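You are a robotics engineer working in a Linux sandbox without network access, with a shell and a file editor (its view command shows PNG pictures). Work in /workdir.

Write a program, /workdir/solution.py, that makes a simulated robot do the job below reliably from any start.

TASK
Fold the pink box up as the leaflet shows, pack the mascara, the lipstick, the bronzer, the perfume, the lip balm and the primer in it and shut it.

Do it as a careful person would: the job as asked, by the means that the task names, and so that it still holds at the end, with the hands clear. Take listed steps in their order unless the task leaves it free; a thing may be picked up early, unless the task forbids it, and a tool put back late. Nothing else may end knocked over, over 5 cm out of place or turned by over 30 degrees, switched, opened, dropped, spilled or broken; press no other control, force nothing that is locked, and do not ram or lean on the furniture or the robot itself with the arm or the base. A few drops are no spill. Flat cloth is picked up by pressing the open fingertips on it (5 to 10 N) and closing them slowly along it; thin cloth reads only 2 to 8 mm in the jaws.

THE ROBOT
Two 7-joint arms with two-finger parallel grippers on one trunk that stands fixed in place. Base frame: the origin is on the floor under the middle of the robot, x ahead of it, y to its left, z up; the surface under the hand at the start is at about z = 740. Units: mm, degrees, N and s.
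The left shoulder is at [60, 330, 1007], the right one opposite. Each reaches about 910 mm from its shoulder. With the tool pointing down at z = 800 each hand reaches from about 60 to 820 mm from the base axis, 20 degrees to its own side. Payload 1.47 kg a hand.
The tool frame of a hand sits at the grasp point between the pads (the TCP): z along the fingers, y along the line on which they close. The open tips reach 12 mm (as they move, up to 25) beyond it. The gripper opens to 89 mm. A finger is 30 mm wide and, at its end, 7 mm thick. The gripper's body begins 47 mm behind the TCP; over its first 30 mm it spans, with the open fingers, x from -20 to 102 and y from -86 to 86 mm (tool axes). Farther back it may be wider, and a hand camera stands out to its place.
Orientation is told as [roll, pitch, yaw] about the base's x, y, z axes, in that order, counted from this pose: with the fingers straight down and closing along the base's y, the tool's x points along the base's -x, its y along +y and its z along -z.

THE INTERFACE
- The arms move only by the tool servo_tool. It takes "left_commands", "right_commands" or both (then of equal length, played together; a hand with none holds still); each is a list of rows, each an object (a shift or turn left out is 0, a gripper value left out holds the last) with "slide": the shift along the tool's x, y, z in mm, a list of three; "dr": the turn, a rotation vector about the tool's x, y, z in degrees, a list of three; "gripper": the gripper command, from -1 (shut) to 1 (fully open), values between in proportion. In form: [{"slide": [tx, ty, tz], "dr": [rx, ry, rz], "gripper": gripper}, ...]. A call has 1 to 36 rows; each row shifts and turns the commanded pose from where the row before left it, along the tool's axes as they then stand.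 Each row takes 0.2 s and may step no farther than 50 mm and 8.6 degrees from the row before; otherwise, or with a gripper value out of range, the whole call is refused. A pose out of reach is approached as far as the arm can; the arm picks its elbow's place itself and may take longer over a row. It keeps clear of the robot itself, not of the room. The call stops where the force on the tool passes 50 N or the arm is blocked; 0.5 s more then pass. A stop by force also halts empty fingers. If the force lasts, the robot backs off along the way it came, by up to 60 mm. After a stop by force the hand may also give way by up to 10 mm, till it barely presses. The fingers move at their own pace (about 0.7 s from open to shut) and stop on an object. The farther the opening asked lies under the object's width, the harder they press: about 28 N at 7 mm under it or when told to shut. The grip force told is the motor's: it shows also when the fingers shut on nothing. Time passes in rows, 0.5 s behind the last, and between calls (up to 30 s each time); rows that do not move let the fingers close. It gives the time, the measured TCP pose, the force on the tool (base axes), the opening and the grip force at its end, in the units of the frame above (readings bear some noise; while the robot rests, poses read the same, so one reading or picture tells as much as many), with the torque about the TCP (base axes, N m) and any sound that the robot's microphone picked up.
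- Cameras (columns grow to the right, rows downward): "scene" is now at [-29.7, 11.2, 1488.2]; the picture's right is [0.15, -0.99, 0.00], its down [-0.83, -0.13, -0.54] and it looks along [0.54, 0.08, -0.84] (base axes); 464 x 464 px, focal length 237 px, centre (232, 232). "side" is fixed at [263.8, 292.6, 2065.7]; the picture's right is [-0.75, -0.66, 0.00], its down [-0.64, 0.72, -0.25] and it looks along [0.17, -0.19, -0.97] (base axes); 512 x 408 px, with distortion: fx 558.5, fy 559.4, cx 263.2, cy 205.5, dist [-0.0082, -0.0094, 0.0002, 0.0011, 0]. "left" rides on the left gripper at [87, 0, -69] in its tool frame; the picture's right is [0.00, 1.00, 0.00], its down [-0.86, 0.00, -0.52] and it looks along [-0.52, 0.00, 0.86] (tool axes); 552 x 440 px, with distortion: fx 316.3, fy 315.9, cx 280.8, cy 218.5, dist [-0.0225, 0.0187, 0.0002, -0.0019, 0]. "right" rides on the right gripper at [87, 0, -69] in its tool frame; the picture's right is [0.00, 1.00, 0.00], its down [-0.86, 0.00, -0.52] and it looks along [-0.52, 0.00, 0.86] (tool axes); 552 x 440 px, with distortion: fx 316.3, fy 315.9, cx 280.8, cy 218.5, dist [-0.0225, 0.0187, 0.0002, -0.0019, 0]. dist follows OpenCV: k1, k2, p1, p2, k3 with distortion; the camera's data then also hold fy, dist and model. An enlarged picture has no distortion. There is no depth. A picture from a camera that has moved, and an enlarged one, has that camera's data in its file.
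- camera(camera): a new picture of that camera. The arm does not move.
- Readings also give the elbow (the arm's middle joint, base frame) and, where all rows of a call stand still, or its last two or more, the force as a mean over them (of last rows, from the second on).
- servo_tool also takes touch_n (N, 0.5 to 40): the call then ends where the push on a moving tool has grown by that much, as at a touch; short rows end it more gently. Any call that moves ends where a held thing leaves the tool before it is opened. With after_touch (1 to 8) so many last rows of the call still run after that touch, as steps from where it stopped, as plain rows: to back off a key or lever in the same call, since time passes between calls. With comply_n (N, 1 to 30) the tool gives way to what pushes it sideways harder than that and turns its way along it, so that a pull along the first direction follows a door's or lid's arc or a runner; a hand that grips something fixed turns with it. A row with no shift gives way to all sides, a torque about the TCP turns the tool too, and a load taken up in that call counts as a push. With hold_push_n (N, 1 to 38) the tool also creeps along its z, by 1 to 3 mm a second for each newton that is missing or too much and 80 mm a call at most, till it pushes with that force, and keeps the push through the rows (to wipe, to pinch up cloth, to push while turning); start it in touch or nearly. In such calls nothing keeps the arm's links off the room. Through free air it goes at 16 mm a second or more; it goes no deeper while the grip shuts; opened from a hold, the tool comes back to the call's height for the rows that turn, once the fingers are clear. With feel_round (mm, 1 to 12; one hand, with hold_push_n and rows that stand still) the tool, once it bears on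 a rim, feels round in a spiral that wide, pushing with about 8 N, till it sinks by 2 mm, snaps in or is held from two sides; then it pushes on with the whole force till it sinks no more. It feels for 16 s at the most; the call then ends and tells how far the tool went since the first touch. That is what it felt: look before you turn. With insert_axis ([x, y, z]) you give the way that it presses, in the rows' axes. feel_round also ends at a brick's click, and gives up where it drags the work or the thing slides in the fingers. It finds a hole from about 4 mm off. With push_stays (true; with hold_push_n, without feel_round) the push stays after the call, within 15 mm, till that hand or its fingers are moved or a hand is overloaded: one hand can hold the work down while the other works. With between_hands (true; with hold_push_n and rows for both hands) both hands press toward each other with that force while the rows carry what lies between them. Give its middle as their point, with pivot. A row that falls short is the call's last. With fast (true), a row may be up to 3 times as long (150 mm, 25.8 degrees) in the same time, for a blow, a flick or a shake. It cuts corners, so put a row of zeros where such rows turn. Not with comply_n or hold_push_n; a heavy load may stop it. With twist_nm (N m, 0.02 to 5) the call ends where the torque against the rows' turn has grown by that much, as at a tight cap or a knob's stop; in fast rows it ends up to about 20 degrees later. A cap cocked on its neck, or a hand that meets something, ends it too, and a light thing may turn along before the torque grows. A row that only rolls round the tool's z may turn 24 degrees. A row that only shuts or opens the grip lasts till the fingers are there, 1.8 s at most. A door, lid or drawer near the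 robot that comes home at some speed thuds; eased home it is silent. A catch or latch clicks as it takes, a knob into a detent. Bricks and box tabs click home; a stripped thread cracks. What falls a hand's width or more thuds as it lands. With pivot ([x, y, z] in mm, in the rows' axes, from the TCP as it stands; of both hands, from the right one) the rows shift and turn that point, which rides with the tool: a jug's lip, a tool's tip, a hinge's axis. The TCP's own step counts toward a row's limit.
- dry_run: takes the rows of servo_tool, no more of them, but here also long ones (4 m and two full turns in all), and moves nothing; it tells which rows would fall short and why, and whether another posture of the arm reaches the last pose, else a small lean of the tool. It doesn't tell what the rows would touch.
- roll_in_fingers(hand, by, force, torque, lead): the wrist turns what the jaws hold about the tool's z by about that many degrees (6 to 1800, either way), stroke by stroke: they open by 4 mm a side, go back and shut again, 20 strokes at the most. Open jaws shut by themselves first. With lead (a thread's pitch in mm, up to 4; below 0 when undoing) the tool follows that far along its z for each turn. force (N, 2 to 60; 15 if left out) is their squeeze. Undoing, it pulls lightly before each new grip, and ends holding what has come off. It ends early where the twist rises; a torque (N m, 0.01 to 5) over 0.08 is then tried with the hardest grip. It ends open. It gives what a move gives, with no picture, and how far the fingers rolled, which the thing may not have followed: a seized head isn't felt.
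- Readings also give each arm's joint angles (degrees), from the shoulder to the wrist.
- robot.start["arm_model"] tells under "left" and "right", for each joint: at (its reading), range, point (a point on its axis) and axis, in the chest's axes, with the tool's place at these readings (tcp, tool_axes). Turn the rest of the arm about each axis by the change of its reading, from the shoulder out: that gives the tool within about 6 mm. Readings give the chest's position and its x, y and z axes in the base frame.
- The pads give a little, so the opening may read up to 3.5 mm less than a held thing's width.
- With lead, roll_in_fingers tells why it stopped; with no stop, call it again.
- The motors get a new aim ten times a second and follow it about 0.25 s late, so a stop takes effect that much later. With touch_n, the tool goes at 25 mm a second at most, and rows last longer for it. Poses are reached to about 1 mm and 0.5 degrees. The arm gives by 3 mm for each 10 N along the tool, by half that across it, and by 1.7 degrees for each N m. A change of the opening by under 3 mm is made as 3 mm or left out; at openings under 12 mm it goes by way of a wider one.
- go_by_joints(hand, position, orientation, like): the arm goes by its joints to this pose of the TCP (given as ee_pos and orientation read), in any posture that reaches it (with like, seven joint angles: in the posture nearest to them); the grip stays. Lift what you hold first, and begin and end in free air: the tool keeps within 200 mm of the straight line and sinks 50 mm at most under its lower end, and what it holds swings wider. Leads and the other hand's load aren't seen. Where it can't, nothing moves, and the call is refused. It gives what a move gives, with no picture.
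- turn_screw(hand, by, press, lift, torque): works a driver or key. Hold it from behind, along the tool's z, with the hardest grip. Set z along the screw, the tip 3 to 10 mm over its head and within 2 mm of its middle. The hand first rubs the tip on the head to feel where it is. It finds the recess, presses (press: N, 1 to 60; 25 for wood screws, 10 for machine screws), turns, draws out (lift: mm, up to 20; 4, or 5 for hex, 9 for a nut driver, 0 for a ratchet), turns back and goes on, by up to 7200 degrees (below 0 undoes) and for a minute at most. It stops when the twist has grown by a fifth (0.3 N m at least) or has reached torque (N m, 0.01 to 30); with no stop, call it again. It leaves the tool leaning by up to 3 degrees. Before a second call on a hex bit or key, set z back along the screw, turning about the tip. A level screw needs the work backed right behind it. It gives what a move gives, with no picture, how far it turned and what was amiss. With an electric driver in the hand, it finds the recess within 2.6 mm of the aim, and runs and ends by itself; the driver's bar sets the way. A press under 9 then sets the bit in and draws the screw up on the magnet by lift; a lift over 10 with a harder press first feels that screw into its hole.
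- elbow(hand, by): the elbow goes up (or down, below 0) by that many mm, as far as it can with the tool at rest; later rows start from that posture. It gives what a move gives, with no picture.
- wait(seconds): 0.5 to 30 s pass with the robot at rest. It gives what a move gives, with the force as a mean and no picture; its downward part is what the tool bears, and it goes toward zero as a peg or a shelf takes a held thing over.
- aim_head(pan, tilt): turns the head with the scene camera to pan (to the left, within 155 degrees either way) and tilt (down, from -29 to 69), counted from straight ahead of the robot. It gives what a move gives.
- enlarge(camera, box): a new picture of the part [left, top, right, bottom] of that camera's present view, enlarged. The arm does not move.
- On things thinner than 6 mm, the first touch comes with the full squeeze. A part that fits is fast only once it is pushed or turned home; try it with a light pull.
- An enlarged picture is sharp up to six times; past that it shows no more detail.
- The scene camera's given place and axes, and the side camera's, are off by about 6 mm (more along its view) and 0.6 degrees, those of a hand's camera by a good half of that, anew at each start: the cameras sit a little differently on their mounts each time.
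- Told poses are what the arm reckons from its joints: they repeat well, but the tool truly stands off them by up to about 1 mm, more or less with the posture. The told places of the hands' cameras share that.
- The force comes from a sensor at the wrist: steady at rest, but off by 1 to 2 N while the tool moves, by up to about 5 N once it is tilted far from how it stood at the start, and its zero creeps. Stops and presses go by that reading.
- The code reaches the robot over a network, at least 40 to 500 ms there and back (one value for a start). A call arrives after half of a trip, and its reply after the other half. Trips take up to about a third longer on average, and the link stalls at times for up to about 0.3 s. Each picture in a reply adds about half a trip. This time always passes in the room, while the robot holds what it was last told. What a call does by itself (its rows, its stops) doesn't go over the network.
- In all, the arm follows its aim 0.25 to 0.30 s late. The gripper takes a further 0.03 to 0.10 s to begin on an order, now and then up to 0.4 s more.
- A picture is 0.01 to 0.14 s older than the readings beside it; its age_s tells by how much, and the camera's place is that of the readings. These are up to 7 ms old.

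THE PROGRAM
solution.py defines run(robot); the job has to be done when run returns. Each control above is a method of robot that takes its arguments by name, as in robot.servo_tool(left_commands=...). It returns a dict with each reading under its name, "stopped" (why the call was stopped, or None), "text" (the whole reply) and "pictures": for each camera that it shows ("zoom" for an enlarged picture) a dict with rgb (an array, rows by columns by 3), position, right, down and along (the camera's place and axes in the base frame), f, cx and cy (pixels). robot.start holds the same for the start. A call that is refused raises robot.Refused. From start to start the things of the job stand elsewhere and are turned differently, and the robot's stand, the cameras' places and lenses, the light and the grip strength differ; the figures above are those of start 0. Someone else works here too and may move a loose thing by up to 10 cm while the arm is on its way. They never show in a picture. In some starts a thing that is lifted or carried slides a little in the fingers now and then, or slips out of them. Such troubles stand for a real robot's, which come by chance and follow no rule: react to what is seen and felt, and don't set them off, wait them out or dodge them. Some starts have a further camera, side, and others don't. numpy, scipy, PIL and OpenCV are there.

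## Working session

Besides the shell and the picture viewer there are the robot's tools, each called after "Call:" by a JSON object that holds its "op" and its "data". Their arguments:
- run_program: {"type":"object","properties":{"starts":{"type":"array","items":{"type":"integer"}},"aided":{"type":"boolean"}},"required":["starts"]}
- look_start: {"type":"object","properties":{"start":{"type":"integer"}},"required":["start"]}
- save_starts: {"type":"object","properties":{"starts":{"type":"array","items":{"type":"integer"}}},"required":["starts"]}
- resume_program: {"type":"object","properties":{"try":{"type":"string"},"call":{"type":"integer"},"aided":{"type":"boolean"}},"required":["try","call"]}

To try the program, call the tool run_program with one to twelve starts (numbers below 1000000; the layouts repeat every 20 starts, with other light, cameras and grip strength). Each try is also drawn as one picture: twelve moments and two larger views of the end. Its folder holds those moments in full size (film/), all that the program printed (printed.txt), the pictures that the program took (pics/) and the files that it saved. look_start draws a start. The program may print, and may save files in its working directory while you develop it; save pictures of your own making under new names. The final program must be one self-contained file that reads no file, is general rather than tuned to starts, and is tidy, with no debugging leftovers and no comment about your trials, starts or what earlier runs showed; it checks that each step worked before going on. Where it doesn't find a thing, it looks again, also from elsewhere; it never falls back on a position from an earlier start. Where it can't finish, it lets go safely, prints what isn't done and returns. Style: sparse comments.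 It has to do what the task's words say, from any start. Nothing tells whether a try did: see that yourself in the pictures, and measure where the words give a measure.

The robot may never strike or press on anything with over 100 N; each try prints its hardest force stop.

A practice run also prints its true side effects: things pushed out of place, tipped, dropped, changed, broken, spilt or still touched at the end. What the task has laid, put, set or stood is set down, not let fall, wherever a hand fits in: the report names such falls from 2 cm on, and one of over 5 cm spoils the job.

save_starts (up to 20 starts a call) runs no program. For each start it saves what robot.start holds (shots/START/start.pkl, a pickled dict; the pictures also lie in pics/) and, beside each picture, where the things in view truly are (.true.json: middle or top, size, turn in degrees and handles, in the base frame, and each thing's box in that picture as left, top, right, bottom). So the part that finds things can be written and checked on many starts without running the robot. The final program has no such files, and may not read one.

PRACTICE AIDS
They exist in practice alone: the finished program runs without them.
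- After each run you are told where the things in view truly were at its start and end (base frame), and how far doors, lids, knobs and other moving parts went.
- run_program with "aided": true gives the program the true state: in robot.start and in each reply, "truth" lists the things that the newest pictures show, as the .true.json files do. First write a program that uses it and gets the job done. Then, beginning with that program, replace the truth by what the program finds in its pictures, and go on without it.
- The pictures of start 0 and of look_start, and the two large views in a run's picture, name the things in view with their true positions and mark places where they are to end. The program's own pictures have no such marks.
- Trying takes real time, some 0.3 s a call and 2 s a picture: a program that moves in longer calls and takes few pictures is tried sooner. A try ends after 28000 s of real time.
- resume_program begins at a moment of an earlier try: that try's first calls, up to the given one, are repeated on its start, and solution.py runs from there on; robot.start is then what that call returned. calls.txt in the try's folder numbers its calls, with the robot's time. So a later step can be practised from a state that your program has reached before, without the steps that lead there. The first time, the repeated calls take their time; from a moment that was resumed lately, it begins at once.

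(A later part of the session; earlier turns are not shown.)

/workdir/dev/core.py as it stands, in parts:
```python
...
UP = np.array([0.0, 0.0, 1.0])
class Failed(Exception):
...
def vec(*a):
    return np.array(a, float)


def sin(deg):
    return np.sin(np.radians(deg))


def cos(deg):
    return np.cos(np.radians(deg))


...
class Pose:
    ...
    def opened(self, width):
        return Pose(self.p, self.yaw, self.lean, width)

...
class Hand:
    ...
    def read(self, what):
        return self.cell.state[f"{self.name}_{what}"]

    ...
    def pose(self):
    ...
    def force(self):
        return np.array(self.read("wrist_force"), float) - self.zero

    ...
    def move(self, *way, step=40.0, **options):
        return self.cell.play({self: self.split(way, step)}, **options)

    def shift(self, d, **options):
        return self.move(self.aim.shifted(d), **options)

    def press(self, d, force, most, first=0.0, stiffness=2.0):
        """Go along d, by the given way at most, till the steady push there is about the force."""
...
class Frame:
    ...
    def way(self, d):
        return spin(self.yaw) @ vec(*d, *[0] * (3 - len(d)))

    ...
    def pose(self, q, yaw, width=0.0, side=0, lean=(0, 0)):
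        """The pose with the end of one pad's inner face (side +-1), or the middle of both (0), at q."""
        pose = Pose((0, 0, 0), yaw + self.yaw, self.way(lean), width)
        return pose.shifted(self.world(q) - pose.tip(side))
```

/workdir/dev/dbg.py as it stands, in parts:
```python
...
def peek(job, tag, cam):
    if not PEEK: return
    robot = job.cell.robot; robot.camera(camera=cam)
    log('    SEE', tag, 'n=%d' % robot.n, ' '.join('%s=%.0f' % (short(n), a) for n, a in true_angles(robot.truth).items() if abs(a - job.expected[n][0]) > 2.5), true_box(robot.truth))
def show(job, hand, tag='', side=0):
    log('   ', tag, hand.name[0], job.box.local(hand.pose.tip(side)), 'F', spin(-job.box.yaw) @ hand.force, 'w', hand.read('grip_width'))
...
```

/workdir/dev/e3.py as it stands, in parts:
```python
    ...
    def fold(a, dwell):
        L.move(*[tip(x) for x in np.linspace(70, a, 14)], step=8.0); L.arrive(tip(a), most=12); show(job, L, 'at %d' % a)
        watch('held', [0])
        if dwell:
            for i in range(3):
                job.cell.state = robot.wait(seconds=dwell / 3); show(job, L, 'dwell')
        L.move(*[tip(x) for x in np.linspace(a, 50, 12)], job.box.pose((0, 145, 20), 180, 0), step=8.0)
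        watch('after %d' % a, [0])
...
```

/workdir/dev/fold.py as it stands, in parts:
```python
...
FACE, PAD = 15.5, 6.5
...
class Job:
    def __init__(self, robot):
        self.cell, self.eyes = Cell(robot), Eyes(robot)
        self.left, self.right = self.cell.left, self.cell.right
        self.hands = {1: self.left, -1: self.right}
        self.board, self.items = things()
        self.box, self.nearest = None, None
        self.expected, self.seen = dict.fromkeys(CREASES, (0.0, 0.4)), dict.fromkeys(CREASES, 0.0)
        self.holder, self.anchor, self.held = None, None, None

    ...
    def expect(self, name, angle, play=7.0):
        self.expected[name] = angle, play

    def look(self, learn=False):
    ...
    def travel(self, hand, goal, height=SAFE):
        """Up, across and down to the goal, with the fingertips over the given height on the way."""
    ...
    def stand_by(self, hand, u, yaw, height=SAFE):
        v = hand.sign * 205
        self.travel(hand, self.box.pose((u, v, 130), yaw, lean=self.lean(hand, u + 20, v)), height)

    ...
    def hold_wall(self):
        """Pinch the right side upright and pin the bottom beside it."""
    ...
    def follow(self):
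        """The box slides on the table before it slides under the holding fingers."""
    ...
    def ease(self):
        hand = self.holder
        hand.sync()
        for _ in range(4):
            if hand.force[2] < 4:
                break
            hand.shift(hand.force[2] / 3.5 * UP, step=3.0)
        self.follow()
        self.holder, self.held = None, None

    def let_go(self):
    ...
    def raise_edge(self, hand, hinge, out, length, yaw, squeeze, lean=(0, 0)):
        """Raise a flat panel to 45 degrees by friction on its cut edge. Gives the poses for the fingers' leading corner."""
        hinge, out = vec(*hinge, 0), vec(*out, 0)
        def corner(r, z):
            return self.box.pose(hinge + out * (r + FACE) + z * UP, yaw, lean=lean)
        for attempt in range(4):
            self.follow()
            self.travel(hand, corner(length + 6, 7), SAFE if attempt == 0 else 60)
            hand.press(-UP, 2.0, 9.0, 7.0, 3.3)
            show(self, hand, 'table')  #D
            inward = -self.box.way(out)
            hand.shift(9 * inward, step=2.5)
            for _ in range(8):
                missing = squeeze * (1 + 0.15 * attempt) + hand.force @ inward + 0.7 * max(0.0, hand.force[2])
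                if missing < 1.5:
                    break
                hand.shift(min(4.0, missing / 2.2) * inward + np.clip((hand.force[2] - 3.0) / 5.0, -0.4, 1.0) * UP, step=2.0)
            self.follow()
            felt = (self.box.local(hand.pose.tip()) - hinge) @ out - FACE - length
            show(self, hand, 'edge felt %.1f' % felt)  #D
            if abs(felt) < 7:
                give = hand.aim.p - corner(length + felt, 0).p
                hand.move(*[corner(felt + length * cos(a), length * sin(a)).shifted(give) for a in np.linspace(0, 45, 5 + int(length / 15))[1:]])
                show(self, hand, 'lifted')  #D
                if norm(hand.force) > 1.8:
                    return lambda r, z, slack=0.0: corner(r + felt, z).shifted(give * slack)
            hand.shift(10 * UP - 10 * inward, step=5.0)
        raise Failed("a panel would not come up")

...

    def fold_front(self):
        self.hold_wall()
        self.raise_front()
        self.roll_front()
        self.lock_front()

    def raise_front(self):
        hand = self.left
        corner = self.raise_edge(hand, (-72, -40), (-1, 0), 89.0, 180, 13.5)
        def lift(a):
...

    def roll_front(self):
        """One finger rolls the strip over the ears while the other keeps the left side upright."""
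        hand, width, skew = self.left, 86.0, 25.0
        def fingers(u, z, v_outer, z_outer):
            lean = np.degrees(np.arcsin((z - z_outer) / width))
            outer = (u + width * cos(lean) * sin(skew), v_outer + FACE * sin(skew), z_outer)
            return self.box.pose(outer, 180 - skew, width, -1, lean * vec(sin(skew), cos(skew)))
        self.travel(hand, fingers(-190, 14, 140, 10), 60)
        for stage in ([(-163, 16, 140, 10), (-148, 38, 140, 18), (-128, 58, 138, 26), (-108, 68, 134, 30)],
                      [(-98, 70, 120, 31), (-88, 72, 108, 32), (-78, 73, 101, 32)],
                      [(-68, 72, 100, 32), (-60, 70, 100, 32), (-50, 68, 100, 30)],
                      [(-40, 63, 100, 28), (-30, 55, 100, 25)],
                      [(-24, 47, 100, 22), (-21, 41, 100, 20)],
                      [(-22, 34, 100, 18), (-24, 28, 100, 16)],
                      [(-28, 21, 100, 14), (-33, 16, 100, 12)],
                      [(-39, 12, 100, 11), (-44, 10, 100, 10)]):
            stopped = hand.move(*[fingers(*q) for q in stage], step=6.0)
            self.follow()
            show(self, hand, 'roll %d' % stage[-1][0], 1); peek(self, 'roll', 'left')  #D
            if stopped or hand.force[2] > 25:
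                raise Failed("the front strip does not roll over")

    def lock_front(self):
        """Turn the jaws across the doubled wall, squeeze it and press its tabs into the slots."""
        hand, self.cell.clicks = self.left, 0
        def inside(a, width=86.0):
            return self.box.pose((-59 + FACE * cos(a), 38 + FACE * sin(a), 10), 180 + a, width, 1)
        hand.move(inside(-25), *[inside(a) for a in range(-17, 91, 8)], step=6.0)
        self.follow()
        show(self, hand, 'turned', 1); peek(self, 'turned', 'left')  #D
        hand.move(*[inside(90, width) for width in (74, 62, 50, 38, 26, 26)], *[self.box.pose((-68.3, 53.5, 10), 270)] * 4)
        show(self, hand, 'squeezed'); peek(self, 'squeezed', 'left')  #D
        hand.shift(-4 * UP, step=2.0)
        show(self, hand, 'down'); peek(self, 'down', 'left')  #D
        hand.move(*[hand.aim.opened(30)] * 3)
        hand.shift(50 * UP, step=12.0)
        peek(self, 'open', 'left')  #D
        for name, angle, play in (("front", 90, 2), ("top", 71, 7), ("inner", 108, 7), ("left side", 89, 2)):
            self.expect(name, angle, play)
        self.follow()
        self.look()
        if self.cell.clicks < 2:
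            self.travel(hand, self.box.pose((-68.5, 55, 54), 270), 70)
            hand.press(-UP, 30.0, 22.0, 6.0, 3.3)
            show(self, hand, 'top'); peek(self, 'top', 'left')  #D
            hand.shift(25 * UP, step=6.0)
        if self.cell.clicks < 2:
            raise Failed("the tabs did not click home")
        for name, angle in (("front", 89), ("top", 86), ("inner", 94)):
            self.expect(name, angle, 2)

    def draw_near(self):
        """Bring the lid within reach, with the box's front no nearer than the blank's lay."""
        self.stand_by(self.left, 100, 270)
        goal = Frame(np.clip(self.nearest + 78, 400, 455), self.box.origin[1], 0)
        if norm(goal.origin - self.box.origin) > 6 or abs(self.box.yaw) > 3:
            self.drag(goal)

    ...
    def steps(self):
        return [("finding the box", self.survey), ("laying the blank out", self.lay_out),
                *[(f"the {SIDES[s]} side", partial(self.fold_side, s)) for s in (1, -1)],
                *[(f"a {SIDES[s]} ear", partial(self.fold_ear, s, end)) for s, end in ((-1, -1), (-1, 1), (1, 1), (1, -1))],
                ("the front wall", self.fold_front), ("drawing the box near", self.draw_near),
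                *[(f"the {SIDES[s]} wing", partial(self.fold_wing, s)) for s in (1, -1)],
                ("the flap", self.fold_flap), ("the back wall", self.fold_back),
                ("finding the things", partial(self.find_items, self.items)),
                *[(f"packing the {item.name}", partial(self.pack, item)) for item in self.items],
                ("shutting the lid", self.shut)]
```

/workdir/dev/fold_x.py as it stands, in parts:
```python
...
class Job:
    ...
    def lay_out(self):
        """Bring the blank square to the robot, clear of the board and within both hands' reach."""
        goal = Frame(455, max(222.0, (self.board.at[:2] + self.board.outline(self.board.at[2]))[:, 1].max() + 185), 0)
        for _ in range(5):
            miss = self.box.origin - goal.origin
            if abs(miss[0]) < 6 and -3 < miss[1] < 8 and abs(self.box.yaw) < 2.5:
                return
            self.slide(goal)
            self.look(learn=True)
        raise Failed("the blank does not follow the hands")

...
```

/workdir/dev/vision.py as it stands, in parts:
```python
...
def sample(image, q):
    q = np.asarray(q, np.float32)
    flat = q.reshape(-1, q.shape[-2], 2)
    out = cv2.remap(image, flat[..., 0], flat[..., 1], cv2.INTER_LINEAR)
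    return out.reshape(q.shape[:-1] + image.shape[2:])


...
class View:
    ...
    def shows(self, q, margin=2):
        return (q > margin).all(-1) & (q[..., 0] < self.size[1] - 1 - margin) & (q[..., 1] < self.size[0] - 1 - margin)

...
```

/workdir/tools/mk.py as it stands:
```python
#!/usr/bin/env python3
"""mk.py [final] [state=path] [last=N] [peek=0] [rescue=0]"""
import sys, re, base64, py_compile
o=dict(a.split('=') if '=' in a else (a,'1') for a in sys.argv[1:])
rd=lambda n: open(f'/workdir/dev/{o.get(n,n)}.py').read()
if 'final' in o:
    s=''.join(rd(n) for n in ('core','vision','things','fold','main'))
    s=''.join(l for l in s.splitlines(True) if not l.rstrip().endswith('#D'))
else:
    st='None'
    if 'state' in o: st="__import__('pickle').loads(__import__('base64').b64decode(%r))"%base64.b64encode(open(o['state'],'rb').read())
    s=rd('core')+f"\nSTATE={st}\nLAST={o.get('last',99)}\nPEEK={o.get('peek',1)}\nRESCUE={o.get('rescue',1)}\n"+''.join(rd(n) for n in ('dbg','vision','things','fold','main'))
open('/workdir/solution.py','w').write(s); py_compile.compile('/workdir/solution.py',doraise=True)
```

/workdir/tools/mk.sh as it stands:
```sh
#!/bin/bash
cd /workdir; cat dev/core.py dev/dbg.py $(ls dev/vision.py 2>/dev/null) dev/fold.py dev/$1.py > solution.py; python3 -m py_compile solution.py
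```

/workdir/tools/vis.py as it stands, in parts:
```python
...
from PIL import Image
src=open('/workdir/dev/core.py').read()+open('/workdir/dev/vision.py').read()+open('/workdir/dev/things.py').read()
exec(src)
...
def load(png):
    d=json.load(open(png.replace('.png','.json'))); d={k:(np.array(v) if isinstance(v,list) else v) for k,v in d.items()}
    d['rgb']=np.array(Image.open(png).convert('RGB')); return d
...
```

```bash
cd /workdir && cut -c1-200 runs/062_start3/log.txt; ls runs/062_start3/pics | tail -22
```

```text
STEP 8 the front wall n=112 t=204
    table l [-181.7  -40.6    0. ] F [-2.1  0.6  5.1] w 0.0
    edge felt 2.2 l [-178.7  -40.2    0.2] F [-16.5  -0.7   6.4] w 0.0
    lifted l [-144.2  -42.6   64.4] F [ 0.2 -0.3 -0.1] w 0.0
    table l [-182.6  -40.4   -0.2] F [-1.5 -0.3  2.7] w 0.0
    edge felt 1.6 l [-178.1  -38.4    0.3] F [-15.5   1.4   1.9] w 0.0
    lifted l [-144.9  -40.4   65.4] F [-5.8  2.4  2.6] w 0.0
    up l [-129.2  -40.8   68.3] F [-4.1 -0.3  4. ] w 0.0
  LOOK n=138 [466.3 224.5  -1. ] moved [ 0.8 -0.1 -0.5] err [-1.7  0.5  0.1] sd [0.7 0.5 0.2] L858 stray [0, 0, 0] Lside=59/? Lbear=85/?
    roll -108 l [-106.3   71.6   66.9] F [-2.  -0.2 -0.8] w 85.5
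    SEE roll n=142 Lside=56 inner=7 top=37 front=55 [467.  225.   -0.7]
    roll -78 l [-78.6  39.2  72.6] F [-2.5  1.   0.6] w 86.3
    SEE roll n=144 Lside=90 inner=6 top=33 front=79 [467.  225.   -0.7]
    roll -50 l [-52.1  36.7  68.3] F [-5.   2.   1.9] w 86.8
    SEE roll n=146 Lside=92 inner=9 top=45 front=91 [467.  224.   -1.1]
    roll -30 l [-30.8  33.6  56.6] F [-2.6  1.4  3.5] w 86.8
    SEE roll n=148 Lside=92 inner=12 top=66 [468. 224.  -1.]
    roll -21 l [-21.6  30.9  42.5] F [-2.4  1.5  4.4] w 86.8
    SEE roll n=150 Lside=92 inner=11 top=86 [468. 224.  -1.]
    roll -24 l [-21.7  29.   32. ] F [0.5 1.  7. ] w 87.6
    SEE roll n=152 Lside=92 inner=17 top=98 [468. 224.  -1.]
    roll -33 l [-27.5  28.   21. ] F [4.6 2.2 6.8] w 87.9
    SEE roll n=154 Lside=92 inner=38 top=98 [467. 224.  -1.]
    roll -44 l [-34.8  28.8  14.5] F [5.9 2.7 5.5] w 87.6
    SEE roll n=156 Lside=92 inner=55 top=98 [463. 224.   1.]
   # stopped in row 4 (left hand): the held thing left the tool; the commanded pose is now the measured one
    turned l [-51.3  53.9  11.8] F [6.5 1.4 2.5] w 87.1
    SEE turned n=159 front=88 top=97 inner=61 Lside=90 [459.  224.    2.2]
    squeezed l [-68.1  54.6  10.7] F [-4.4  1.7 13.9] w 21.3
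    SEE squeezed n=161 top=89 inner=72 front=89 Lside=89 [455.  224.    2.5]
    down l [-67.1  54.6  10.8] F [-9.2  5.1 27.9] w 20.8
    SEE down n=163 top=88 inner=74 front=89 Lside=89 [456.  224.    2.2]
    SEE open n=166 Lfear=84 inner=50 top=59 front=59 Lside=83 [457.  224.    1.8]
  LOOK n=169 [455.6 224.7   1.5] moved [-0.3  0.2  0.7] err [-1.4  0.7 -0.3] sd [0.8 0.5 0.2] L786 stray [17, 3240, 0] front=90/59 top=71/59 inner=108/50 Lside=89/83 Lfear=89/84
    came down l [-67.9  55.3  56.5] F [-0.3 -0.3  0. ] w 0.0
FAILED the left hand came down on something
  LOOK BAD n=174 [450.1 222.1   1.6] moved [-5.5 -2.5  0. ] err [-6.9 -1.9  0.1] sd [0.8 0.6 0.2] L726 stray [37, 2525, 0] front=90/52 top=71/56 inner=108/48 Lside=89/75 Lfear=89/85 Rfear=84/89 Rbear=
191_left.json
191_left.png
195_left.json
195_left.png
197_left.json
197_left.png
199_left.json
199_left.png
202_left.json
202_left.png
203_zoom.json
203_zoom.png
204_left.json
204_left.png
205_right.json
205_right.png
208_zoom.json
208_zoom.png
209_left.json
209_left.png
210_right.json
210_right.png
```

```bash
cd /workdir && python3 - <<'EOF'
s=open('dev/fold.py').read()
s=s.replace('''    def fold_front(self):
        self.hold_wall()
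        self.raise_front()
        self.roll_front()
        self.lock_front()

    def raise_front(self):
        hand = self.left
''','''    def fold_front(self):
        self.hold_wall()
        self.roll_front()
        self.lock_front()

    def raise_front(self):
        self.hold_wall()
        hand = self.left
''')
s=s.replace('''("the front wall", self.fold_front), ("drawing''','''("the front wall", self.raise_front), ("the inner wall and its tabs", self.fold_front), ("drawing''')
open('dev/fold.py','w').write(s)
import pickle
st=pickle.load(open('runs/060_start3/state08.pkl','rb'))
st.update(step=9,n=138,box=(466.3,224.5,-1.0)); st['expected'].update({'front':(12,7),'top':(18,7),'inner':(1,7)})
pickle.dump(st,open('runs/062_start3/state09.pkl','wb'))
x=s.replace(", 101, 32)",", 98, 32)")
import re
a=x.index("[(-68, 72, 100, 32)"); b=x.index("            stopped = hand.move(*[fingers")
x=x[:a]+x[a:b].replace(" 100,"," 96,")+x[b:]
x=x.replace("""        hand.shift(-4 * UP, step=2.0)
        show(self, hand, 'down'); peek(self, 'down', 'left')  #D
""","""        for _ in range(4):
            hand.shift(2 * UP, step=2.0)
            show(self, hand, 'up'); peek(self, 'up', 'left')  #D
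""")
open('dev/fold_x.py','w').write(x)
EOF
python3 tools/mk.py state=runs/062_start3/state09.pkl last=9 fold=fold_x
```

```text
(no output)
```

Call:
{"op": "resume_program", "data": {"try": "062_start3", "call": 138, "aided": true}}

```text
start 3: the program crashed; ended at 243 s after 2 calls; force stops 0; side effects: sample box right side is still touched; picture: runs/063_start3/film.png
truly, at the start (base frame, mm): pink box middle [484.0, 175.0, 741.0], turned -80.0 degrees; mascara middle [471.0, -51.0, 757.0], turned -84.0 degrees; pink box inside top [485.0, 175.0, 743.0], turned -80.0 degrees; lipstick middle [546.0, -32.0, 758.0], turned -84.0 degrees; bronzer middle [379.0, -34.0, 757.0], turned -84.0 degrees; perfume middle [555.0, -125.0, 761.0], turned -84.0 degrees; lip balm middle [458.0, -147.0, 758.0], turned -84.0 degrees; primer middle [386.0, -130.0, 760.0], turned -84.0 degrees; pink box front wall middle [392.0, 159.0, 741.0], turned to -0.0 degrees (shut 90.0, open 0.0); pink box wall top middle [367.0, 155.0, 741.0], turned to -0.0 degrees (shut 90.0, open 0.0); pink box inner wall middle [343.0, 151.0, 741.0], turned to 0.0 degrees (shut 90.0, open 0.0); pink box right front ear middle [410.0, 38.0, 741.0], turned to -0.0 degrees (shut 90.0, open 0.0); pink box right side middle [504.0, 53.0, 741.0], turned to 0.0 degrees (shut 90.0, open 0.0); pink box left front ear middle [369.0, 280.0, 741.0], turned to -0.0 degrees (shut 90.0, open 0.0); pink box back wall middle [576.0, 190.0, 741.0], turned to -0.0 degrees (shut 90.0, open 0.0); pink box left side middle [463.0, 296.0, 741.0], turned to 0.0 degrees (shut 90.0, open 0.0)
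truly, at the end (base frame, mm): pink box middle [468.0, 224.0, 741.0], turned -91.0 degrees; mascara middle [471.0, -51.0, 757.0], turned -84.0 degrees; pink box inside top [470.0, 224.0, 743.0], turned -91.0 degrees; lipstick middle [546.0, -32.0, 758.0], turned -84.0 degrees; bronzer middle [379.0, -34.0, 757.0], turned -84.0 degrees; perfume middle [555.0, -125.0, 761.0], turned -84.0 degrees; lip balm middle [458.0, -147.0, 758.0], turned -84.0 degrees; primer middle [386.0, -130.0, 760.0], turned -84.0 degrees; pink box right side middle [467.0, 123.0, 763.0], turned to 88.9 degrees (shut 90.0, open 0.0); pink box right back ear middle [535.0, 146.0, 763.0], turned to 89.6 degrees (shut 90.0, open 0.0); pink box inner wall middle [331.0, 227.0, 766.0], turned to 1.4 degrees (shut 90.0, open 0.0); pink box right front ear middle [398.0, 151.0, 764.0], turned to 89.3 degrees (shut 90.0, open 0.0); pink box wall top middle [352.0, 227.0, 752.0], turned to 20.4 degrees (shut 90.0, open 0.0); pink box front wall middle [376.0, 226.0, 746.0], turned to 11.8 degrees (shut 90.0, open 0.0); pink box back wall middle [562.0, 223.0, 742.0], turned to 0.0 degrees (shut 90.0, open 0.0); pink box right lid wing middle [650.0, 108.0, 742.0], turned to 0.0 degrees (shut 90.0, open 0.0)
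truly, parts that move: pink box front wall turns from 90 (shut) to 0 (open) degrees: -0 at the start, -0 to 29.4 on the way, 11.8 at the end; pink box wall top turns from 90 (shut) to 0 (open) degrees: -0 at the start, -0 to 46.5 on the way, 20.4 at the end; pink box inner wall turns from 90 (shut) to 0 (open) degrees: 0 at the start, -1.4 to 14 on the way, 1.4 at the end; pink box right front ear turns from 90 (shut) to 0 (open) degrees: -0 at the start, -0 to 89.3 on the way, 89.3 at the end; pink box right side turns from 90 (shut) to 0 (open) degrees: 0 at the start, 0 to 89.4 on the way, 88.9 at the end; pink box left front ear turns from 90 (shut) to 0 (open) degrees: -0 at the start, -0 to 89.1 on the way, 89.1 at the end; pink box back wall turns from 90 (shut) to 0 (open) degrees: -0 at the start, -0 to -0 on the way, 0 at the end; pink box left side turns from 90 (shut) to 0 (open) degrees: 0 at the start, 0 to 56.4 on the way, 56.4 at the end
Traceback (most recent call last):
  File "solution.py", line 1124, in run
    job = Job(robot)
  File "solution.py", line 625, in __init__
    self.cell, self.eyes = Cell(robot), Eyes(robot)
                                        ~~~~^^^^^^^
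  File "solution.py", line 490, in __init__
    self.first = [self.view(name, robot.start["pictures"].get(name)) for name in CAMERAS]
                  ~~~~~~~~~^^^^^^^^^^^^^^^^^^^^^^^^^^^^^^^^^^^^^^^^^
  File "solution.py", line 494, in view
    view = View(name, data, self.white.get(name), self.errors.reshape(3, 6)[CAMERAS.index(name)])
  File "solution.py", line 364, in __init__
    self.white = self.table_colour(rgb) if white is None else white
                 ~~~~~~~~~~~~~~~~~^^^^^
  File "solution.py", line 377, in table_colour
    colours = sample(rgb, q[self.shows(q)])
  File "solution.py", line 346, in sample
    flat = q.reshape(-1, q.shape[-2], 2)
ValueError: cannot reshape array of size 0 into shape (0,2)
```

```bash
cd /workdir && cut -c1-200 runs/063_start3/log.txt
```

```text
cut: runs/063_start3/log.txt: No such file or directory
```

```bash
cd /workdir && python3 - <<'EOF'
s=open('dev/vision.py').read()
s=s.replace("""        colours = sample(rgb, q[self.shows(q)])
""","""        q = q[self.shows(q)]
        colours = sample(rgb, q) if len(q) > 50 else rgb.reshape(-1, 3) + 1
""")
open('dev/vision.py','w').write(s)
EOF
python3 tools/mk.py state=runs/062_start3/state09.pkl last=9 fold=fold_x
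```

```text
(no output)
```

Call:
{"op": "resume_program", "data": {"try": "062_start3", "call": 138, "aided": true}}

```text
start 3: the program ran to its end; ended at 300 s after 54 calls; force stops 0; side effects: sample box is still touched; sample box right side is still touched; picture: runs/064_start3/film.png
truly, at the start (base frame, mm): pink box middle [484.0, 175.0, 741.0], turned -80.0 degrees; mascara middle [471.0, -51.0, 757.0], turned -84.0 degrees; pink box inside top [485.0, 175.0, 743.0], turned -80.0 degrees; lipstick middle [546.0, -32.0, 758.0], turned -84.0 degrees; bronzer middle [379.0, -34.0, 757.0], turned -84.0 degrees; perfume middle [555.0, -125.0, 761.0], turned -84.0 degrees; lip balm middle [458.0, -147.0, 758.0], turned -84.0 degrees; primer middle [386.0, -130.0, 760.0], turned -84.0 degrees; pink box front wall middle [392.0, 159.0, 741.0], turned to -0.0 degrees (shut 90.0, open 0.0); pink box wall top middle [367.0, 155.0, 741.0], turned to -0.0 degrees (shut 90.0, open 0.0); pink box inner wall middle [343.0, 151.0, 741.0], turned to 0.0 degrees (shut 90.0, open 0.0); pink box right front ear middle [410.0, 38.0, 741.0], turned to -0.0 degrees (shut 90.0, open 0.0); pink box right side middle [504.0, 53.0, 741.0], turned to 0.0 degrees (shut 90.0, open 0.0); pink box left front ear middle [369.0, 280.0, 741.0], turned to -0.0 degrees (shut 90.0, open 0.0); pink box back wall middle [576.0, 190.0, 741.0], turned to -0.0 degrees (shut 90.0, open 0.0); pink box left side middle [463.0, 296.0, 741.0], turned to 0.0 degrees (shut 90.0, open 0.0)
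truly, at the end (base frame, mm): pink box middle [458.0, 223.0, 741.0], turned -88.0 degrees; mascara middle [471.0, -51.0, 757.0], turned -84.0 degrees; pink box inside top [459.0, 223.0, 743.0], turned -88.0 degrees; lipstick middle [546.0, -32.0, 758.0], turned -84.0 degrees; bronzer middle [379.0, -34.0, 757.0], turned -84.0 degrees; perfume middle [555.0, -125.0, 761.0], turned -84.0 degrees; lip balm middle [458.0, -147.0, 758.0], turned -84.0 degrees; primer middle [386.0, -130.0, 760.0], turned -84.0 degrees; pink box right side middle [461.0, 122.0, 763.0], turned to 89.4 degrees (shut 90.0, open 0.0); pink box left front ear middle [387.0, 303.0, 770.0], turned to 89.1 degrees (shut 90.0, open 0.0); pink box right back ear middle [528.0, 148.0, 763.0], turned to 89.6 degrees (shut 90.0, open 0.0); pink box inner wall middle [377.0, 221.0, 788.0], turned to 64.1 degrees (shut 90.0, open 0.0); pink box wall top middle [357.0, 221.0, 777.0], turned to 45.1 degrees (shut 90.0, open 0.0); pink box right front ear middle [391.0, 147.0, 763.0], turned to 88.0 degrees (shut 90.0, open 0.0); pink box front wall middle [372.0, 221.0, 758.0], turned to 47.7 degrees (shut 90.0, open 0.0); pink box left side middle [455.0, 331.0, 762.0], turned to 73.0 degrees (shut 90.0, open 0.0)
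truly, parts that move: pink box front wall turns from 90 (shut) to 0 (open) degrees: -0 at the start, -0 to 90.6 on the way, 47.7 at the end; pink box wall top turns from 90 (shut) to 0 (open) degrees: -0 at the start, -0 to 78.5 on the way, 45.1 at the end; pink box inner wall turns from 90 (shut) to 0 (open) degrees: 0 at the start, 0 to 110.7 on the way, 64.1 at the end; pink box right front ear turns from 90 (shut) to 0 (open) degrees: -0 at the start, -0 to 94.4 on the way, 88 at the end; pink box right side turns from 90 (shut) to 0 (open) degrees: 0 at the start, 0 to 91.1 on the way, 89.4 at the end; pink box left front ear turns from 90 (shut) to 0 (open) degrees: -0 at the start, -0 to 103.8 on the way, 89.1 at the end; pink box back wall turns from 90 (shut) to 0 (open) degrees: -0 at the start, -0 to -0 on the way, 0 at the end; pink box left side turns from 90 (shut) to 0 (open) degrees: 0 at the start, 0 to 92.1 on the way, 73 at the end
Not done, as the tabs did not click home: the inner wall and its tabs, drawing the box near, the left wing, the right wing, the flap, the back wall, finding the things, packing the mascara, packing the lipstick, packing the bronzer, packing the perfume, packing the lip balm, packing the primer, shutting the lid.
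```

```bash
cd /workdir && cut -c1-200 runs/064_start3/log.txt
```

```text
STEP 9 the inner wall and its tabs n=138 t=242
    roll -108 l [-105.9   71.1   68.4] F [-1.5 -0.3 -0.3] w 85.5
    SEE roll n=142 Lside=56 inner=7 top=37 front=55 [467.  225.   -0.7]
    roll -78 l [-78.4  37.2  73.7] F [-4.2  5.1  1.8] w 86.8
    SEE roll n=144 Lside=92 inner=6 top=34 front=78 [467.  224.   -0.7]
    roll -50 l [-52.4  34.1  68.7] F [-6.7  6.2  2.3] w 87.6
    SEE roll n=146 Lside=92 inner=9 top=44 front=91 [469.  223.   -1.8]
    roll -30 l [-31.6  31.7  56.8] F [-4.2  5.1  4.3] w 87.1
    SEE roll n=148 Lside=92 inner=12 top=66 [470. 223.  -2.]
    roll -21 l [-21.5  28.9  44.5] F [-5.6  6.3  8.3] w 87.9
    SEE roll n=150 Lside=92 inner=26 top=70 [470. 223.  -2.]
    roll -24 l [-20.9  26.8  33.8] F [-1.   5.7  9.9] w 88.9
    SEE roll n=152 Lside=92 inner=46 top=72 [470. 223.  -2.]
    roll -33 l [-25.9  26.6  21.3] F [4.2 5.6 7.7] w 88.4
    SEE roll n=154 Lside=92 inner=66 top=73 [468. 222.  -1.]
    roll -44 l [-33.4  28.1  14.9] F [6.3 6.4 4.9] w 87.9
    SEE roll n=156 Lside=92 inner=79 top=74 [462. 221.   1.]
   # stopped in row 5 (left hand): the held thing left the tool; the commanded pose is now the measured one
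    turned l [-55.6  53.9  10.3] F [4.  0.8 0.4] w 86.3
    SEE turned n=159 front=88 top=78 inner=89 Lside=89 [460.  222.    1.8]
    squeezed l [-71.5  55.5   9.4] F [-1.8  3.7  4.8] w 9.6
    SEE squeezed n=161 inner=110 top=70 front=90 Lside=88 [457.  223.    1.8]
    up l [-71.2  55.7   9.8] F [ 2.5  2.  -1.5] w 9.6
    SEE up n=163 inner=110 top=70 front=90 Lside=88 [458.  223.    1.8]
    up l [-71.1  55.2  12.5] F [ 4.4  1.2 -4.4] w 9.6
    SEE up n=165 inner=110 top=70 front=90 Lside=88 [458.  223.    1.8]
    up l [-71.3  55.5  14. ] F [ 4.3  1.1 -4.4] w 9.6
    SEE up n=167 inner=110 top=70 front=90 Lside=88 [457.  223.    1.8]
    up l [-71.4  55.4  15.7] F [ 4.4  1.6 -4.9] w 9.6
    SEE up n=169 inner=111 top=69 front=90 Lside=88 [457.  223.    1.8]
    SEE open n=172 Lfear=83 inner=63 top=44 front=52 Lside=76 [457.  223.    1.8]
  LOOK BAD n=175 [449.6 221.5   1.7] moved [-6.7 -2.2  0.8] err [-7.4 -1.5 -0.1] sd [0.8 0.6 0.2] L660 stray [29, 2444, 0] front=90/52 top=71/44 inner=108/63 Lside=89/76 Lfear=89/83 Rfear=85/89 Rbear=
    top l [-63.6  55.1  44.3] F [-6.7  2.1 30.8] w 0.0
    SEE top n=185 Lfear=104 inner=75 top=49 front=54 Rfear=94 [458.  223.    1.8]
FAILED the tabs did not click home
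  LOOK BAD n=189 [446.6 222.    1.6] moved [-10.4  -1.   -0.3] err [-11.4  -1.   -0.3] sd [0.8 0.5 0.2] L660 stray [39, 2513, 0] front=90/48 top=71/45 inner=108/64 Lside=89/73 Rbear=77/90
```

```bash
cd /workdir && python3 - <<'EOF'
x=open('dev/fold_x.py').read()
x=x.replace("""        for _ in range(4):
            hand.shift(2 * UP, step=2.0)
            show(self, hand, 'up'); peek(self, 'up', 'left')  #D
""","""        for _ in range(5):
            hand.shift(-2.5 * UP, step=2.5)
            show(self, hand, 'down'); peek(self, 'down', 'left')  #D
            if hand.force[2] > 32: break
""").replace("self.box.pose((-68.3, 53.5, 10), 270)","self.box.pose((-68.3, 53.5, 13), 270)")
open('dev/fold_x.py','w').write(x)
EOF
python3 tools/mk.py state=runs/062_start3/state09.pkl last=9 fold=fold_x
```

```text
(no output)
```

Call:
{"op": "resume_program", "data": {"try": "062_start3", "call": 138, "aided": true}}

```text
start 3: the program ran to its end; ended at 300 s after 52 calls; force stops 0; side effects: sample box is still touched; sample box right side is still touched; picture: runs/065_start3/film.png
truly, at the start (base frame, mm): pink box middle [484.0, 175.0, 741.0], turned -80.0 degrees; mascara middle [471.0, -51.0, 757.0], turned -84.0 degrees; pink box inside top [485.0, 175.0, 743.0], turned -80.0 degrees; lipstick middle [546.0, -32.0, 758.0], turned -84.0 degrees; bronzer middle [379.0, -34.0, 757.0], turned -84.0 degrees; perfume middle [555.0, -125.0, 761.0], turned -84.0 degrees; lip balm middle [458.0, -147.0, 758.0], turned -84.0 degrees; primer middle [386.0, -130.0, 760.0], turned -84.0 degrees; pink box front wall middle [392.0, 159.0, 741.0], turned to -0.0 degrees (shut 90.0, open 0.0); pink box wall top middle [367.0, 155.0, 741.0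], turned to -0.0 degrees (shut 90.0, open 0.0); pink box inner wall middle [343.0, 151.0, 741.0], turned to 0.0 degrees (shut 90.0, open 0.0); pink box right front ear middle [410.0, 38.0, 741.0], turned to -0.0 degrees (shut 90.0, open 0.0); pink box right side middle [504.0, 53.0, 741.0], turned to 0.0 degrees (shut 90.0, open 0.0); pink box left front ear middle [369.0, 280.0, 741.0], turned to -0.0 degrees (shut 90.0, open 0.0); pink box back wall middle [576.0, 190.0, 741.0], turned to -0.0 degrees (shut 90.0, open 0.0); pink box left side middle [463.0, 296.0, 741.0], turned to 0.0 degrees (shut 90.0, open 0.0)
truly, at the end (base frame, mm): pink box middle [458.0, 223.0, 741.0], turned -89.0 degrees; mascara middle [471.0, -51.0, 757.0], turned -84.0 degrees; pink box inside top [460.0, 223.0, 743.0], turned -89.0 degrees; lipstick middle [546.0, -32.0, 758.0], turned -84.0 degrees; bronzer middle [379.0, -34.0, 757.0], turned -84.0 degrees; perfume middle [555.0, -125.0, 761.0], turned -84.0 degrees; lip balm middle [458.0, -147.0, 758.0], turned -84.0 degrees; primer middle [386.0, -130.0, 760.0], turned -84.0 degrees; pink box right side middle [461.0, 122.0, 763.0], turned to 89.5 degrees (shut 90.0, open 0.0); pink box right back ear middle [529.0, 148.0, 763.0], turned to 89.6 degrees (shut 90.0, open 0.0); pink box left front ear middle [388.0, 296.0, 763.0], turned to 89.5 degrees (shut 90.0, open 0.0); pink box wall top middle [390.0, 221.0, 785.0], turned to 88.2 degrees (shut 90.0, open 0.0); pink box inner wall middle [394.0, 222.0, 764.0], turned to 90.8 degrees (shut 90.0, open 0.0); pink box front wall middle [386.0, 221.0, 763.0], turned to 89.3 degrees (shut 90.0, open 0.0); pink box right front ear middle [392.0, 147.0, 763.0], turned to 89.5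 degrees (shut 90.0, open 0.0); pink box left side middle [456.0, 325.0, 763.0], turned to 89.1 degrees (shut 90.0, open 0.0)
truly, parts that move: pink box front wall turns from 90 (shut) to 0 (open) degrees: -0 at the start, -0 to 90.8 on the way, 89.3 at the end; pink box wall top turns from 90 (shut) to 0 (open) degrees: -0 at the start, -0 to 88.2 on the way, 88.2 at the end; pink box inner wall turns from 90 (shut) to 0 (open) degrees: 0 at the start, 0 to 110.5 on the way, 90.8 at the end; pink box right front ear turns from 90 (shut) to 0 (open) degrees: -0 at the start, -0 to 91.1 on the way, 89.5 at the end; pink box right side turns from 90 (shut) to 0 (open) degrees: 0 at the start, 0 to 89.8 on the way, 89.5 at the end; pink box left front ear turns from 90 (shut) to 0 (open) degrees: -0 at the start, -0 to 90.6 on the way, 89.5 at the end; pink box back wall turns from 90 (shut) to 0 (open) degrees: -0 at the start, -0 to -0 on the way, 0 at the end; pink box left side turns from 90 (shut) to 0 (open) degrees: 0 at the start, 0 to 92.1 on the way, 89.1 at the end
```

```bash
cd /workdir && cut -c1-200 runs/065_start3/log.txt | tail -n +16
```

```text
    roll -44 l [-31.6  28.8  14.6] F [6.8 6.7 5.5] w 87.1
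    SEE roll n=156 Lside=92 inner=77 top=74 [462. 220.   1.]
   # stopped in row 4 (left hand): the held thing left the tool; the commanded pose is now the measured one
    turned l [-56.3  53.8  10.1] F [ 5.   0.4 -0.7] w 86.3
    SEE turned n=159 front=89 top=77 inner=92 Lside=90 [459.  221.    1.8]
    squeezed l [-72.4  55.8  10.8] F [2.2 2.9 0. ] w 9.6
    SEE squeezed n=161 inner=110 top=70 front=90 Lside=88 [456.  223.    2.2]
    down l [-71.6  56.    9.1] F [-1.9  4.8  7.4] w 9.6
    SEE down n=163 inner=110 top=70 front=90 Lside=88 [457.  223.    2.2]
    down l [-71.2  56.    9. ] F [-4.8  5.8 14.1] w 9.6
    SEE down n=165 inner=110 top=70 front=90 Lside=88 [457.  223.    2.2]
    down l [-70.9  56.3   9. ] F [-7.7  7.  23. ] w 9.6
    SEE down n=167 inner=110 front=90 top=70 Lside=88 [457.  223.    1.8]
    down l [-70.8  55.7   7.3] F [-11.    7.1  30.9] w 9.6
    SEE down n=169 inner=109 front=90 top=71 Lside=88 [457.  223.    1.8]
    down l [-70.5  55.7   4.5] F [-10.6   4.6  30. ] w 9.6
    SEE down n=171 inner=108 front=90 top=73 Lside=88 [457.  223.    1.8]
    SEE open n=174 top=73 inner=106 front=90 Lside=88 [458.  223.    1.8]
  LOOK n=177 [457.1 222.5   1.7] moved [ 0.8 -1.1  0.8] err [-0.9 -0.5 -0.1] sd [0.6 0.5 0.2] L1542 stray [0, 2, 0] top=67/73 Lfear=86/90 Rfear=86/90
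   # heard: click, click
    top l [-66.1  55.1  45. ] F [-12.6   3.7  31.8] w 0.0
    SEE top n=186 top=88 inner=91 [458.  223.    1.8]
```

```bash
cd /workdir && python3 - <<'EOF'
s=open('dev/fold.py').read()
a=s.index("    def roll_front(self):"); b=s.index("    def draw_near(self):")
s=s[:a]+'''    def roll_front(self):
        """One finger rolls the strip over the ears. The other pushes the left side in under the wall's top,
        which then stops short of level, so that the inner crease bends and the tabs clear the bottom."""
        hand, width, skew, inward = self.left, 86.0, 25.0, 0.0
        def fingers(u, z, z_outer, out=0.0):
            lean = np.degrees(np.arcsin((z - z_outer) / width))
            outer = (u + width * cos(lean) * sin(skew), 96 + out - inward + FACE * sin(skew), z_outer)
            return self.box.pose(outer, 180 - skew, width, -1, lean * vec(sin(skew), cos(skew)))
        if self.seen["inner"] < 30:
            start, *stages = [(-190, 14, 10, 44), [(-163, 16, 10, 44), (-148, 38, 18, 44), (-128, 58, 26, 42), (-108, 68, 30, 38),
                                                   (-98, 70, 31, 24), (-88, 72, 32, 12), (-78, 73, 32, 2)],
                              [(-68, 72, 32), (-60, 70, 32), (-50, 68, 30)], [(-40, 63, 28), (-30, 55, 25)], [(-24, 47, 22), (-21, 41, 20)]]
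        else:
            start, *stages = [(-145, 25, 20, 44), [(-118, 30, 24, 40), (-108, 34, 26, 20), (-98, 38, 28, 2)],
                              [(-88, 42, 28), (-82, 49, 28), (-66, 50, 28)], [(-45, 47, 25), (-28, 41, 20)]]
        self.travel(hand, fingers(*start), 75)
        for stage in stages + [[(-22, 34, 18), (-24, 28, 16)], [(-28, 21, 14), (-33, 16, 12)], [(-39, 12, 11), (-44, 10, 10)]]:
            stopped = hand.move(*[fingers(*q) for q in stage], step=6.0)
            self.follow()
            show(self, hand, 'roll %d' % stage[-1][0], 1); peek(self, 'roll', 'left')  #D
            if stopped or hand.force[2] > 25:
                raise Failed("the front strip does not roll over")
            inward += np.clip((5.5 - hand.force @ self.box.way((0, 1))) / 1.5, -2, 2)

    def lock_front(self):
        """The left hand turns its jaws across the doubled wall and squeezes it; the right one presses the tabs home."""
        left, right, self.cell.clicks = self.left, self.right, 0
        def inside(a, width=86.0):
            return self.box.pose((-59 + FACE * cos(a), 50 + FACE * sin(a), 10), 180 + a, width, 1)
        left.move(*[inside(a) for a in range(-25, 91, 8)], step=6.0)
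        self.follow()
        show(self, left, 'turned', 1); peek(self, 'turned', 'left')  #D
        left.move(*[inside(90, width) for width in (74, 62, 50, 38, 26, 26)], *[self.box.pose((-68.3, 65.5, 16), 270)] * 4)
        show(self, left, 'squeezed'); peek(self, 'squeezed', 'left')  #D
        if not 6 < left.read("grip_width") < 12.5:
            raise Failed("the doubled wall does not close up")
        self.let_go()
        left.press(-UP, 18.0, 9.0, stiffness=3.3)
        show(self, left, 'down'); peek(self, 'down', 'left')  #D
        for name, angle, play in (("front", 90, 2), ("top", 71, 4), ("inner", 109, 4), ("left side", 89, 2)):
            self.expect(name, angle, play)
        self.stand_by(right, -68, -270)
        self.look()
        self.travel(right, self.box.pose((-68, -74, 55), -270), 75)
        right.press(-UP, 28.0, 20.0, 6.0, 3.3)
        show(self, right, 'top'); peek(self, 'top', 'left')  #D
        left.move(*[left.aim.opened(24)] * 3)
        if self.cell.clicks < 2:
            right.press(-UP, 36.0, 8.0, stiffness=3.3)
        show(self, right, 'top'); peek(self, 'top', 'left')  #D
        left.shift(60 * UP, step=12.0)
        right.shift(30 * UP, step=6.0)
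        if self.cell.clicks < 2:
            raise Failed("the tabs did not click home")
        for name, angle in (("front", 89), ("top", 87), ("inner", 92)):
            self.expect(name, angle, 2)
        self.look()

'''+s[b:]
s=s.replace("hand.shift(9 * inward, step=2.5)","hand.shift(9 * inward + max(0.0, hand.force[2] - 1.5) / 3.3 * UP, step=2.5)")
open('dev/fold.py','w').write(s)
EOF
python3 tools/mk.py state=runs/062_start3/state09.pkl last=14
```

```text
(no output)
```

Call:
{"op": "resume_program", "data": {"try": "062_start3", "call": 138, "aided": true}}

```text
start 3: the program ran to its end; ended at 524 s after 175 calls; force stops 0; side effects: none; picture: runs/066_start3/film.png
truly, at the start (base frame, mm): pink box middle [484.0, 175.0, 741.0], turned -80.0 degrees; mascara middle [471.0, -51.0, 757.0], turned -84.0 degrees; pink box inside top [485.0, 175.0, 743.0], turned -80.0 degrees; lipstick middle [546.0, -32.0, 758.0], turned -84.0 degrees; bronzer middle [379.0, -34.0, 757.0], turned -84.0 degrees; perfume middle [555.0, -125.0, 761.0], turned -84.0 degrees; lip balm middle [458.0, -147.0, 758.0], turned -84.0 degrees; primer middle [386.0, -130.0, 760.0], turned -84.0 degrees; pink box front wall middle [392.0, 159.0, 741.0], turned to -0.0 degrees (shut 90.0, open 0.0); pink box wall top middle [367.0, 155.0, 741.0], turned to -0.0 degrees (shut 90.0, open 0.0); pink box inner wall middle [343.0, 151.0, 741.0], turned to 0.0 degrees (shut 90.0, open 0.0); pink box right front ear middle [410.0, 38.0, 741.0], turned to -0.0 degrees (shut 90.0, open 0.0); pink box right side middle [504.0, 53.0, 741.0], turned to 0.0 degrees (shut 90.0, open 0.0); pink box left front ear middle [369.0, 280.0, 741.0], turned to -0.0 degrees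 (shut 90.0, open 0.0); pink box back wall middle [576.0, 190.0, 741.0], turned to -0.0 degrees (shut 90.0, open 0.0); pink box left side middle [463.0, 296.0, 741.0], turned to 0.0 degrees (shut 90.0, open 0.0)
truly, at the end (base frame, mm): pink box middle [396.0, 219.0, 741.0], turned -90.0 degrees; mascara middle [471.0, -51.0, 757.0], turned -84.0 degrees; pink box inside top [398.0, 219.0, 743.0], turned -90.0 degrees; lipstick middle [546.0, -32.0, 758.0], turned -84.0 degrees; bronzer middle [379.0, -34.0, 757.0], turned -84.0 degrees; perfume middle [555.0, -125.0, 761.0], turned -84.0 degrees; lip balm middle [458.0, -147.0, 758.0], turned -84.0 degrees; primer middle [386.0, -130.0, 760.0], turned -84.0 degrees; pink box inner wall middle [332.0, 219.0, 765.0], turned to 99.5 degrees (shut 90.0, open 0.0); pink box wall top middle [328.0, 219.0, 785.0], turned to 79.4 degrees (shut 90.0, open 0.0); pink box front wall middle [325.0, 219.0, 763.0], turned to 89.4 degrees (shut 90.0, open 0.0); pink box right side middle [396.0, 117.0, 763.0], turned to 90.1 degrees (shut 90.0, open 0.0); pink box right back ear middle [465.0, 142.0, 763.0], turned to 89.5 degrees (shut 90.0, open 0.0); pink box back wall middle [486.0, 219.0, 754.0], turned to 35.6 degrees (shut 90.0, open 0.0); pink box left front ear middle [328.0, 294.0, 764.0], turned to 89.5 degrees (shut 90.0, open 0.0); pink box left side middle [397.0, 321.0, 763.0], turned to 88.6 degrees (shut 90.0, open 0.0)
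truly, parts that move: pink box front wall turns from 90 (shut) to 0 (open) degrees: -0 at the start, -0 to 90.6 on the way, 89.4 at the end; pink box wall top turns from 90 (shut) to 0 (open) degrees: -0 at the start, -0 to 79.5 on the way, 79.4 at the end; pink box inner wall turns from 90 (shut) to 0 (open) degrees: 0 at the start, 0 to 111.3 on the way, 99.5 at the end; pink box right front ear turns from 90 (shut) to 0 (open) degrees: -0 at the start, -0 to 90.1 on the way, 89.6 at the end; pink box right side turns from 90 (shut) to 0 (open) degrees: 0 at the start, 0 to 91.2 on the way, 90.1 at the end; pink box left front ear turns from 90 (shut) to 0 (open) degrees: -0 at the start, -0 to 90.1 on the way, 89.5 at the end; pink box back wall turns from 90 (shut) to 0 (open) degrees: -0 at the start, -0.1 to 88.9 on the way, 35.6 at the end; pink box left side turns from 90 (shut) to 0 (open) degrees: 0 at the start, 0 to 92.1 on the way, 88.6 at the end
```

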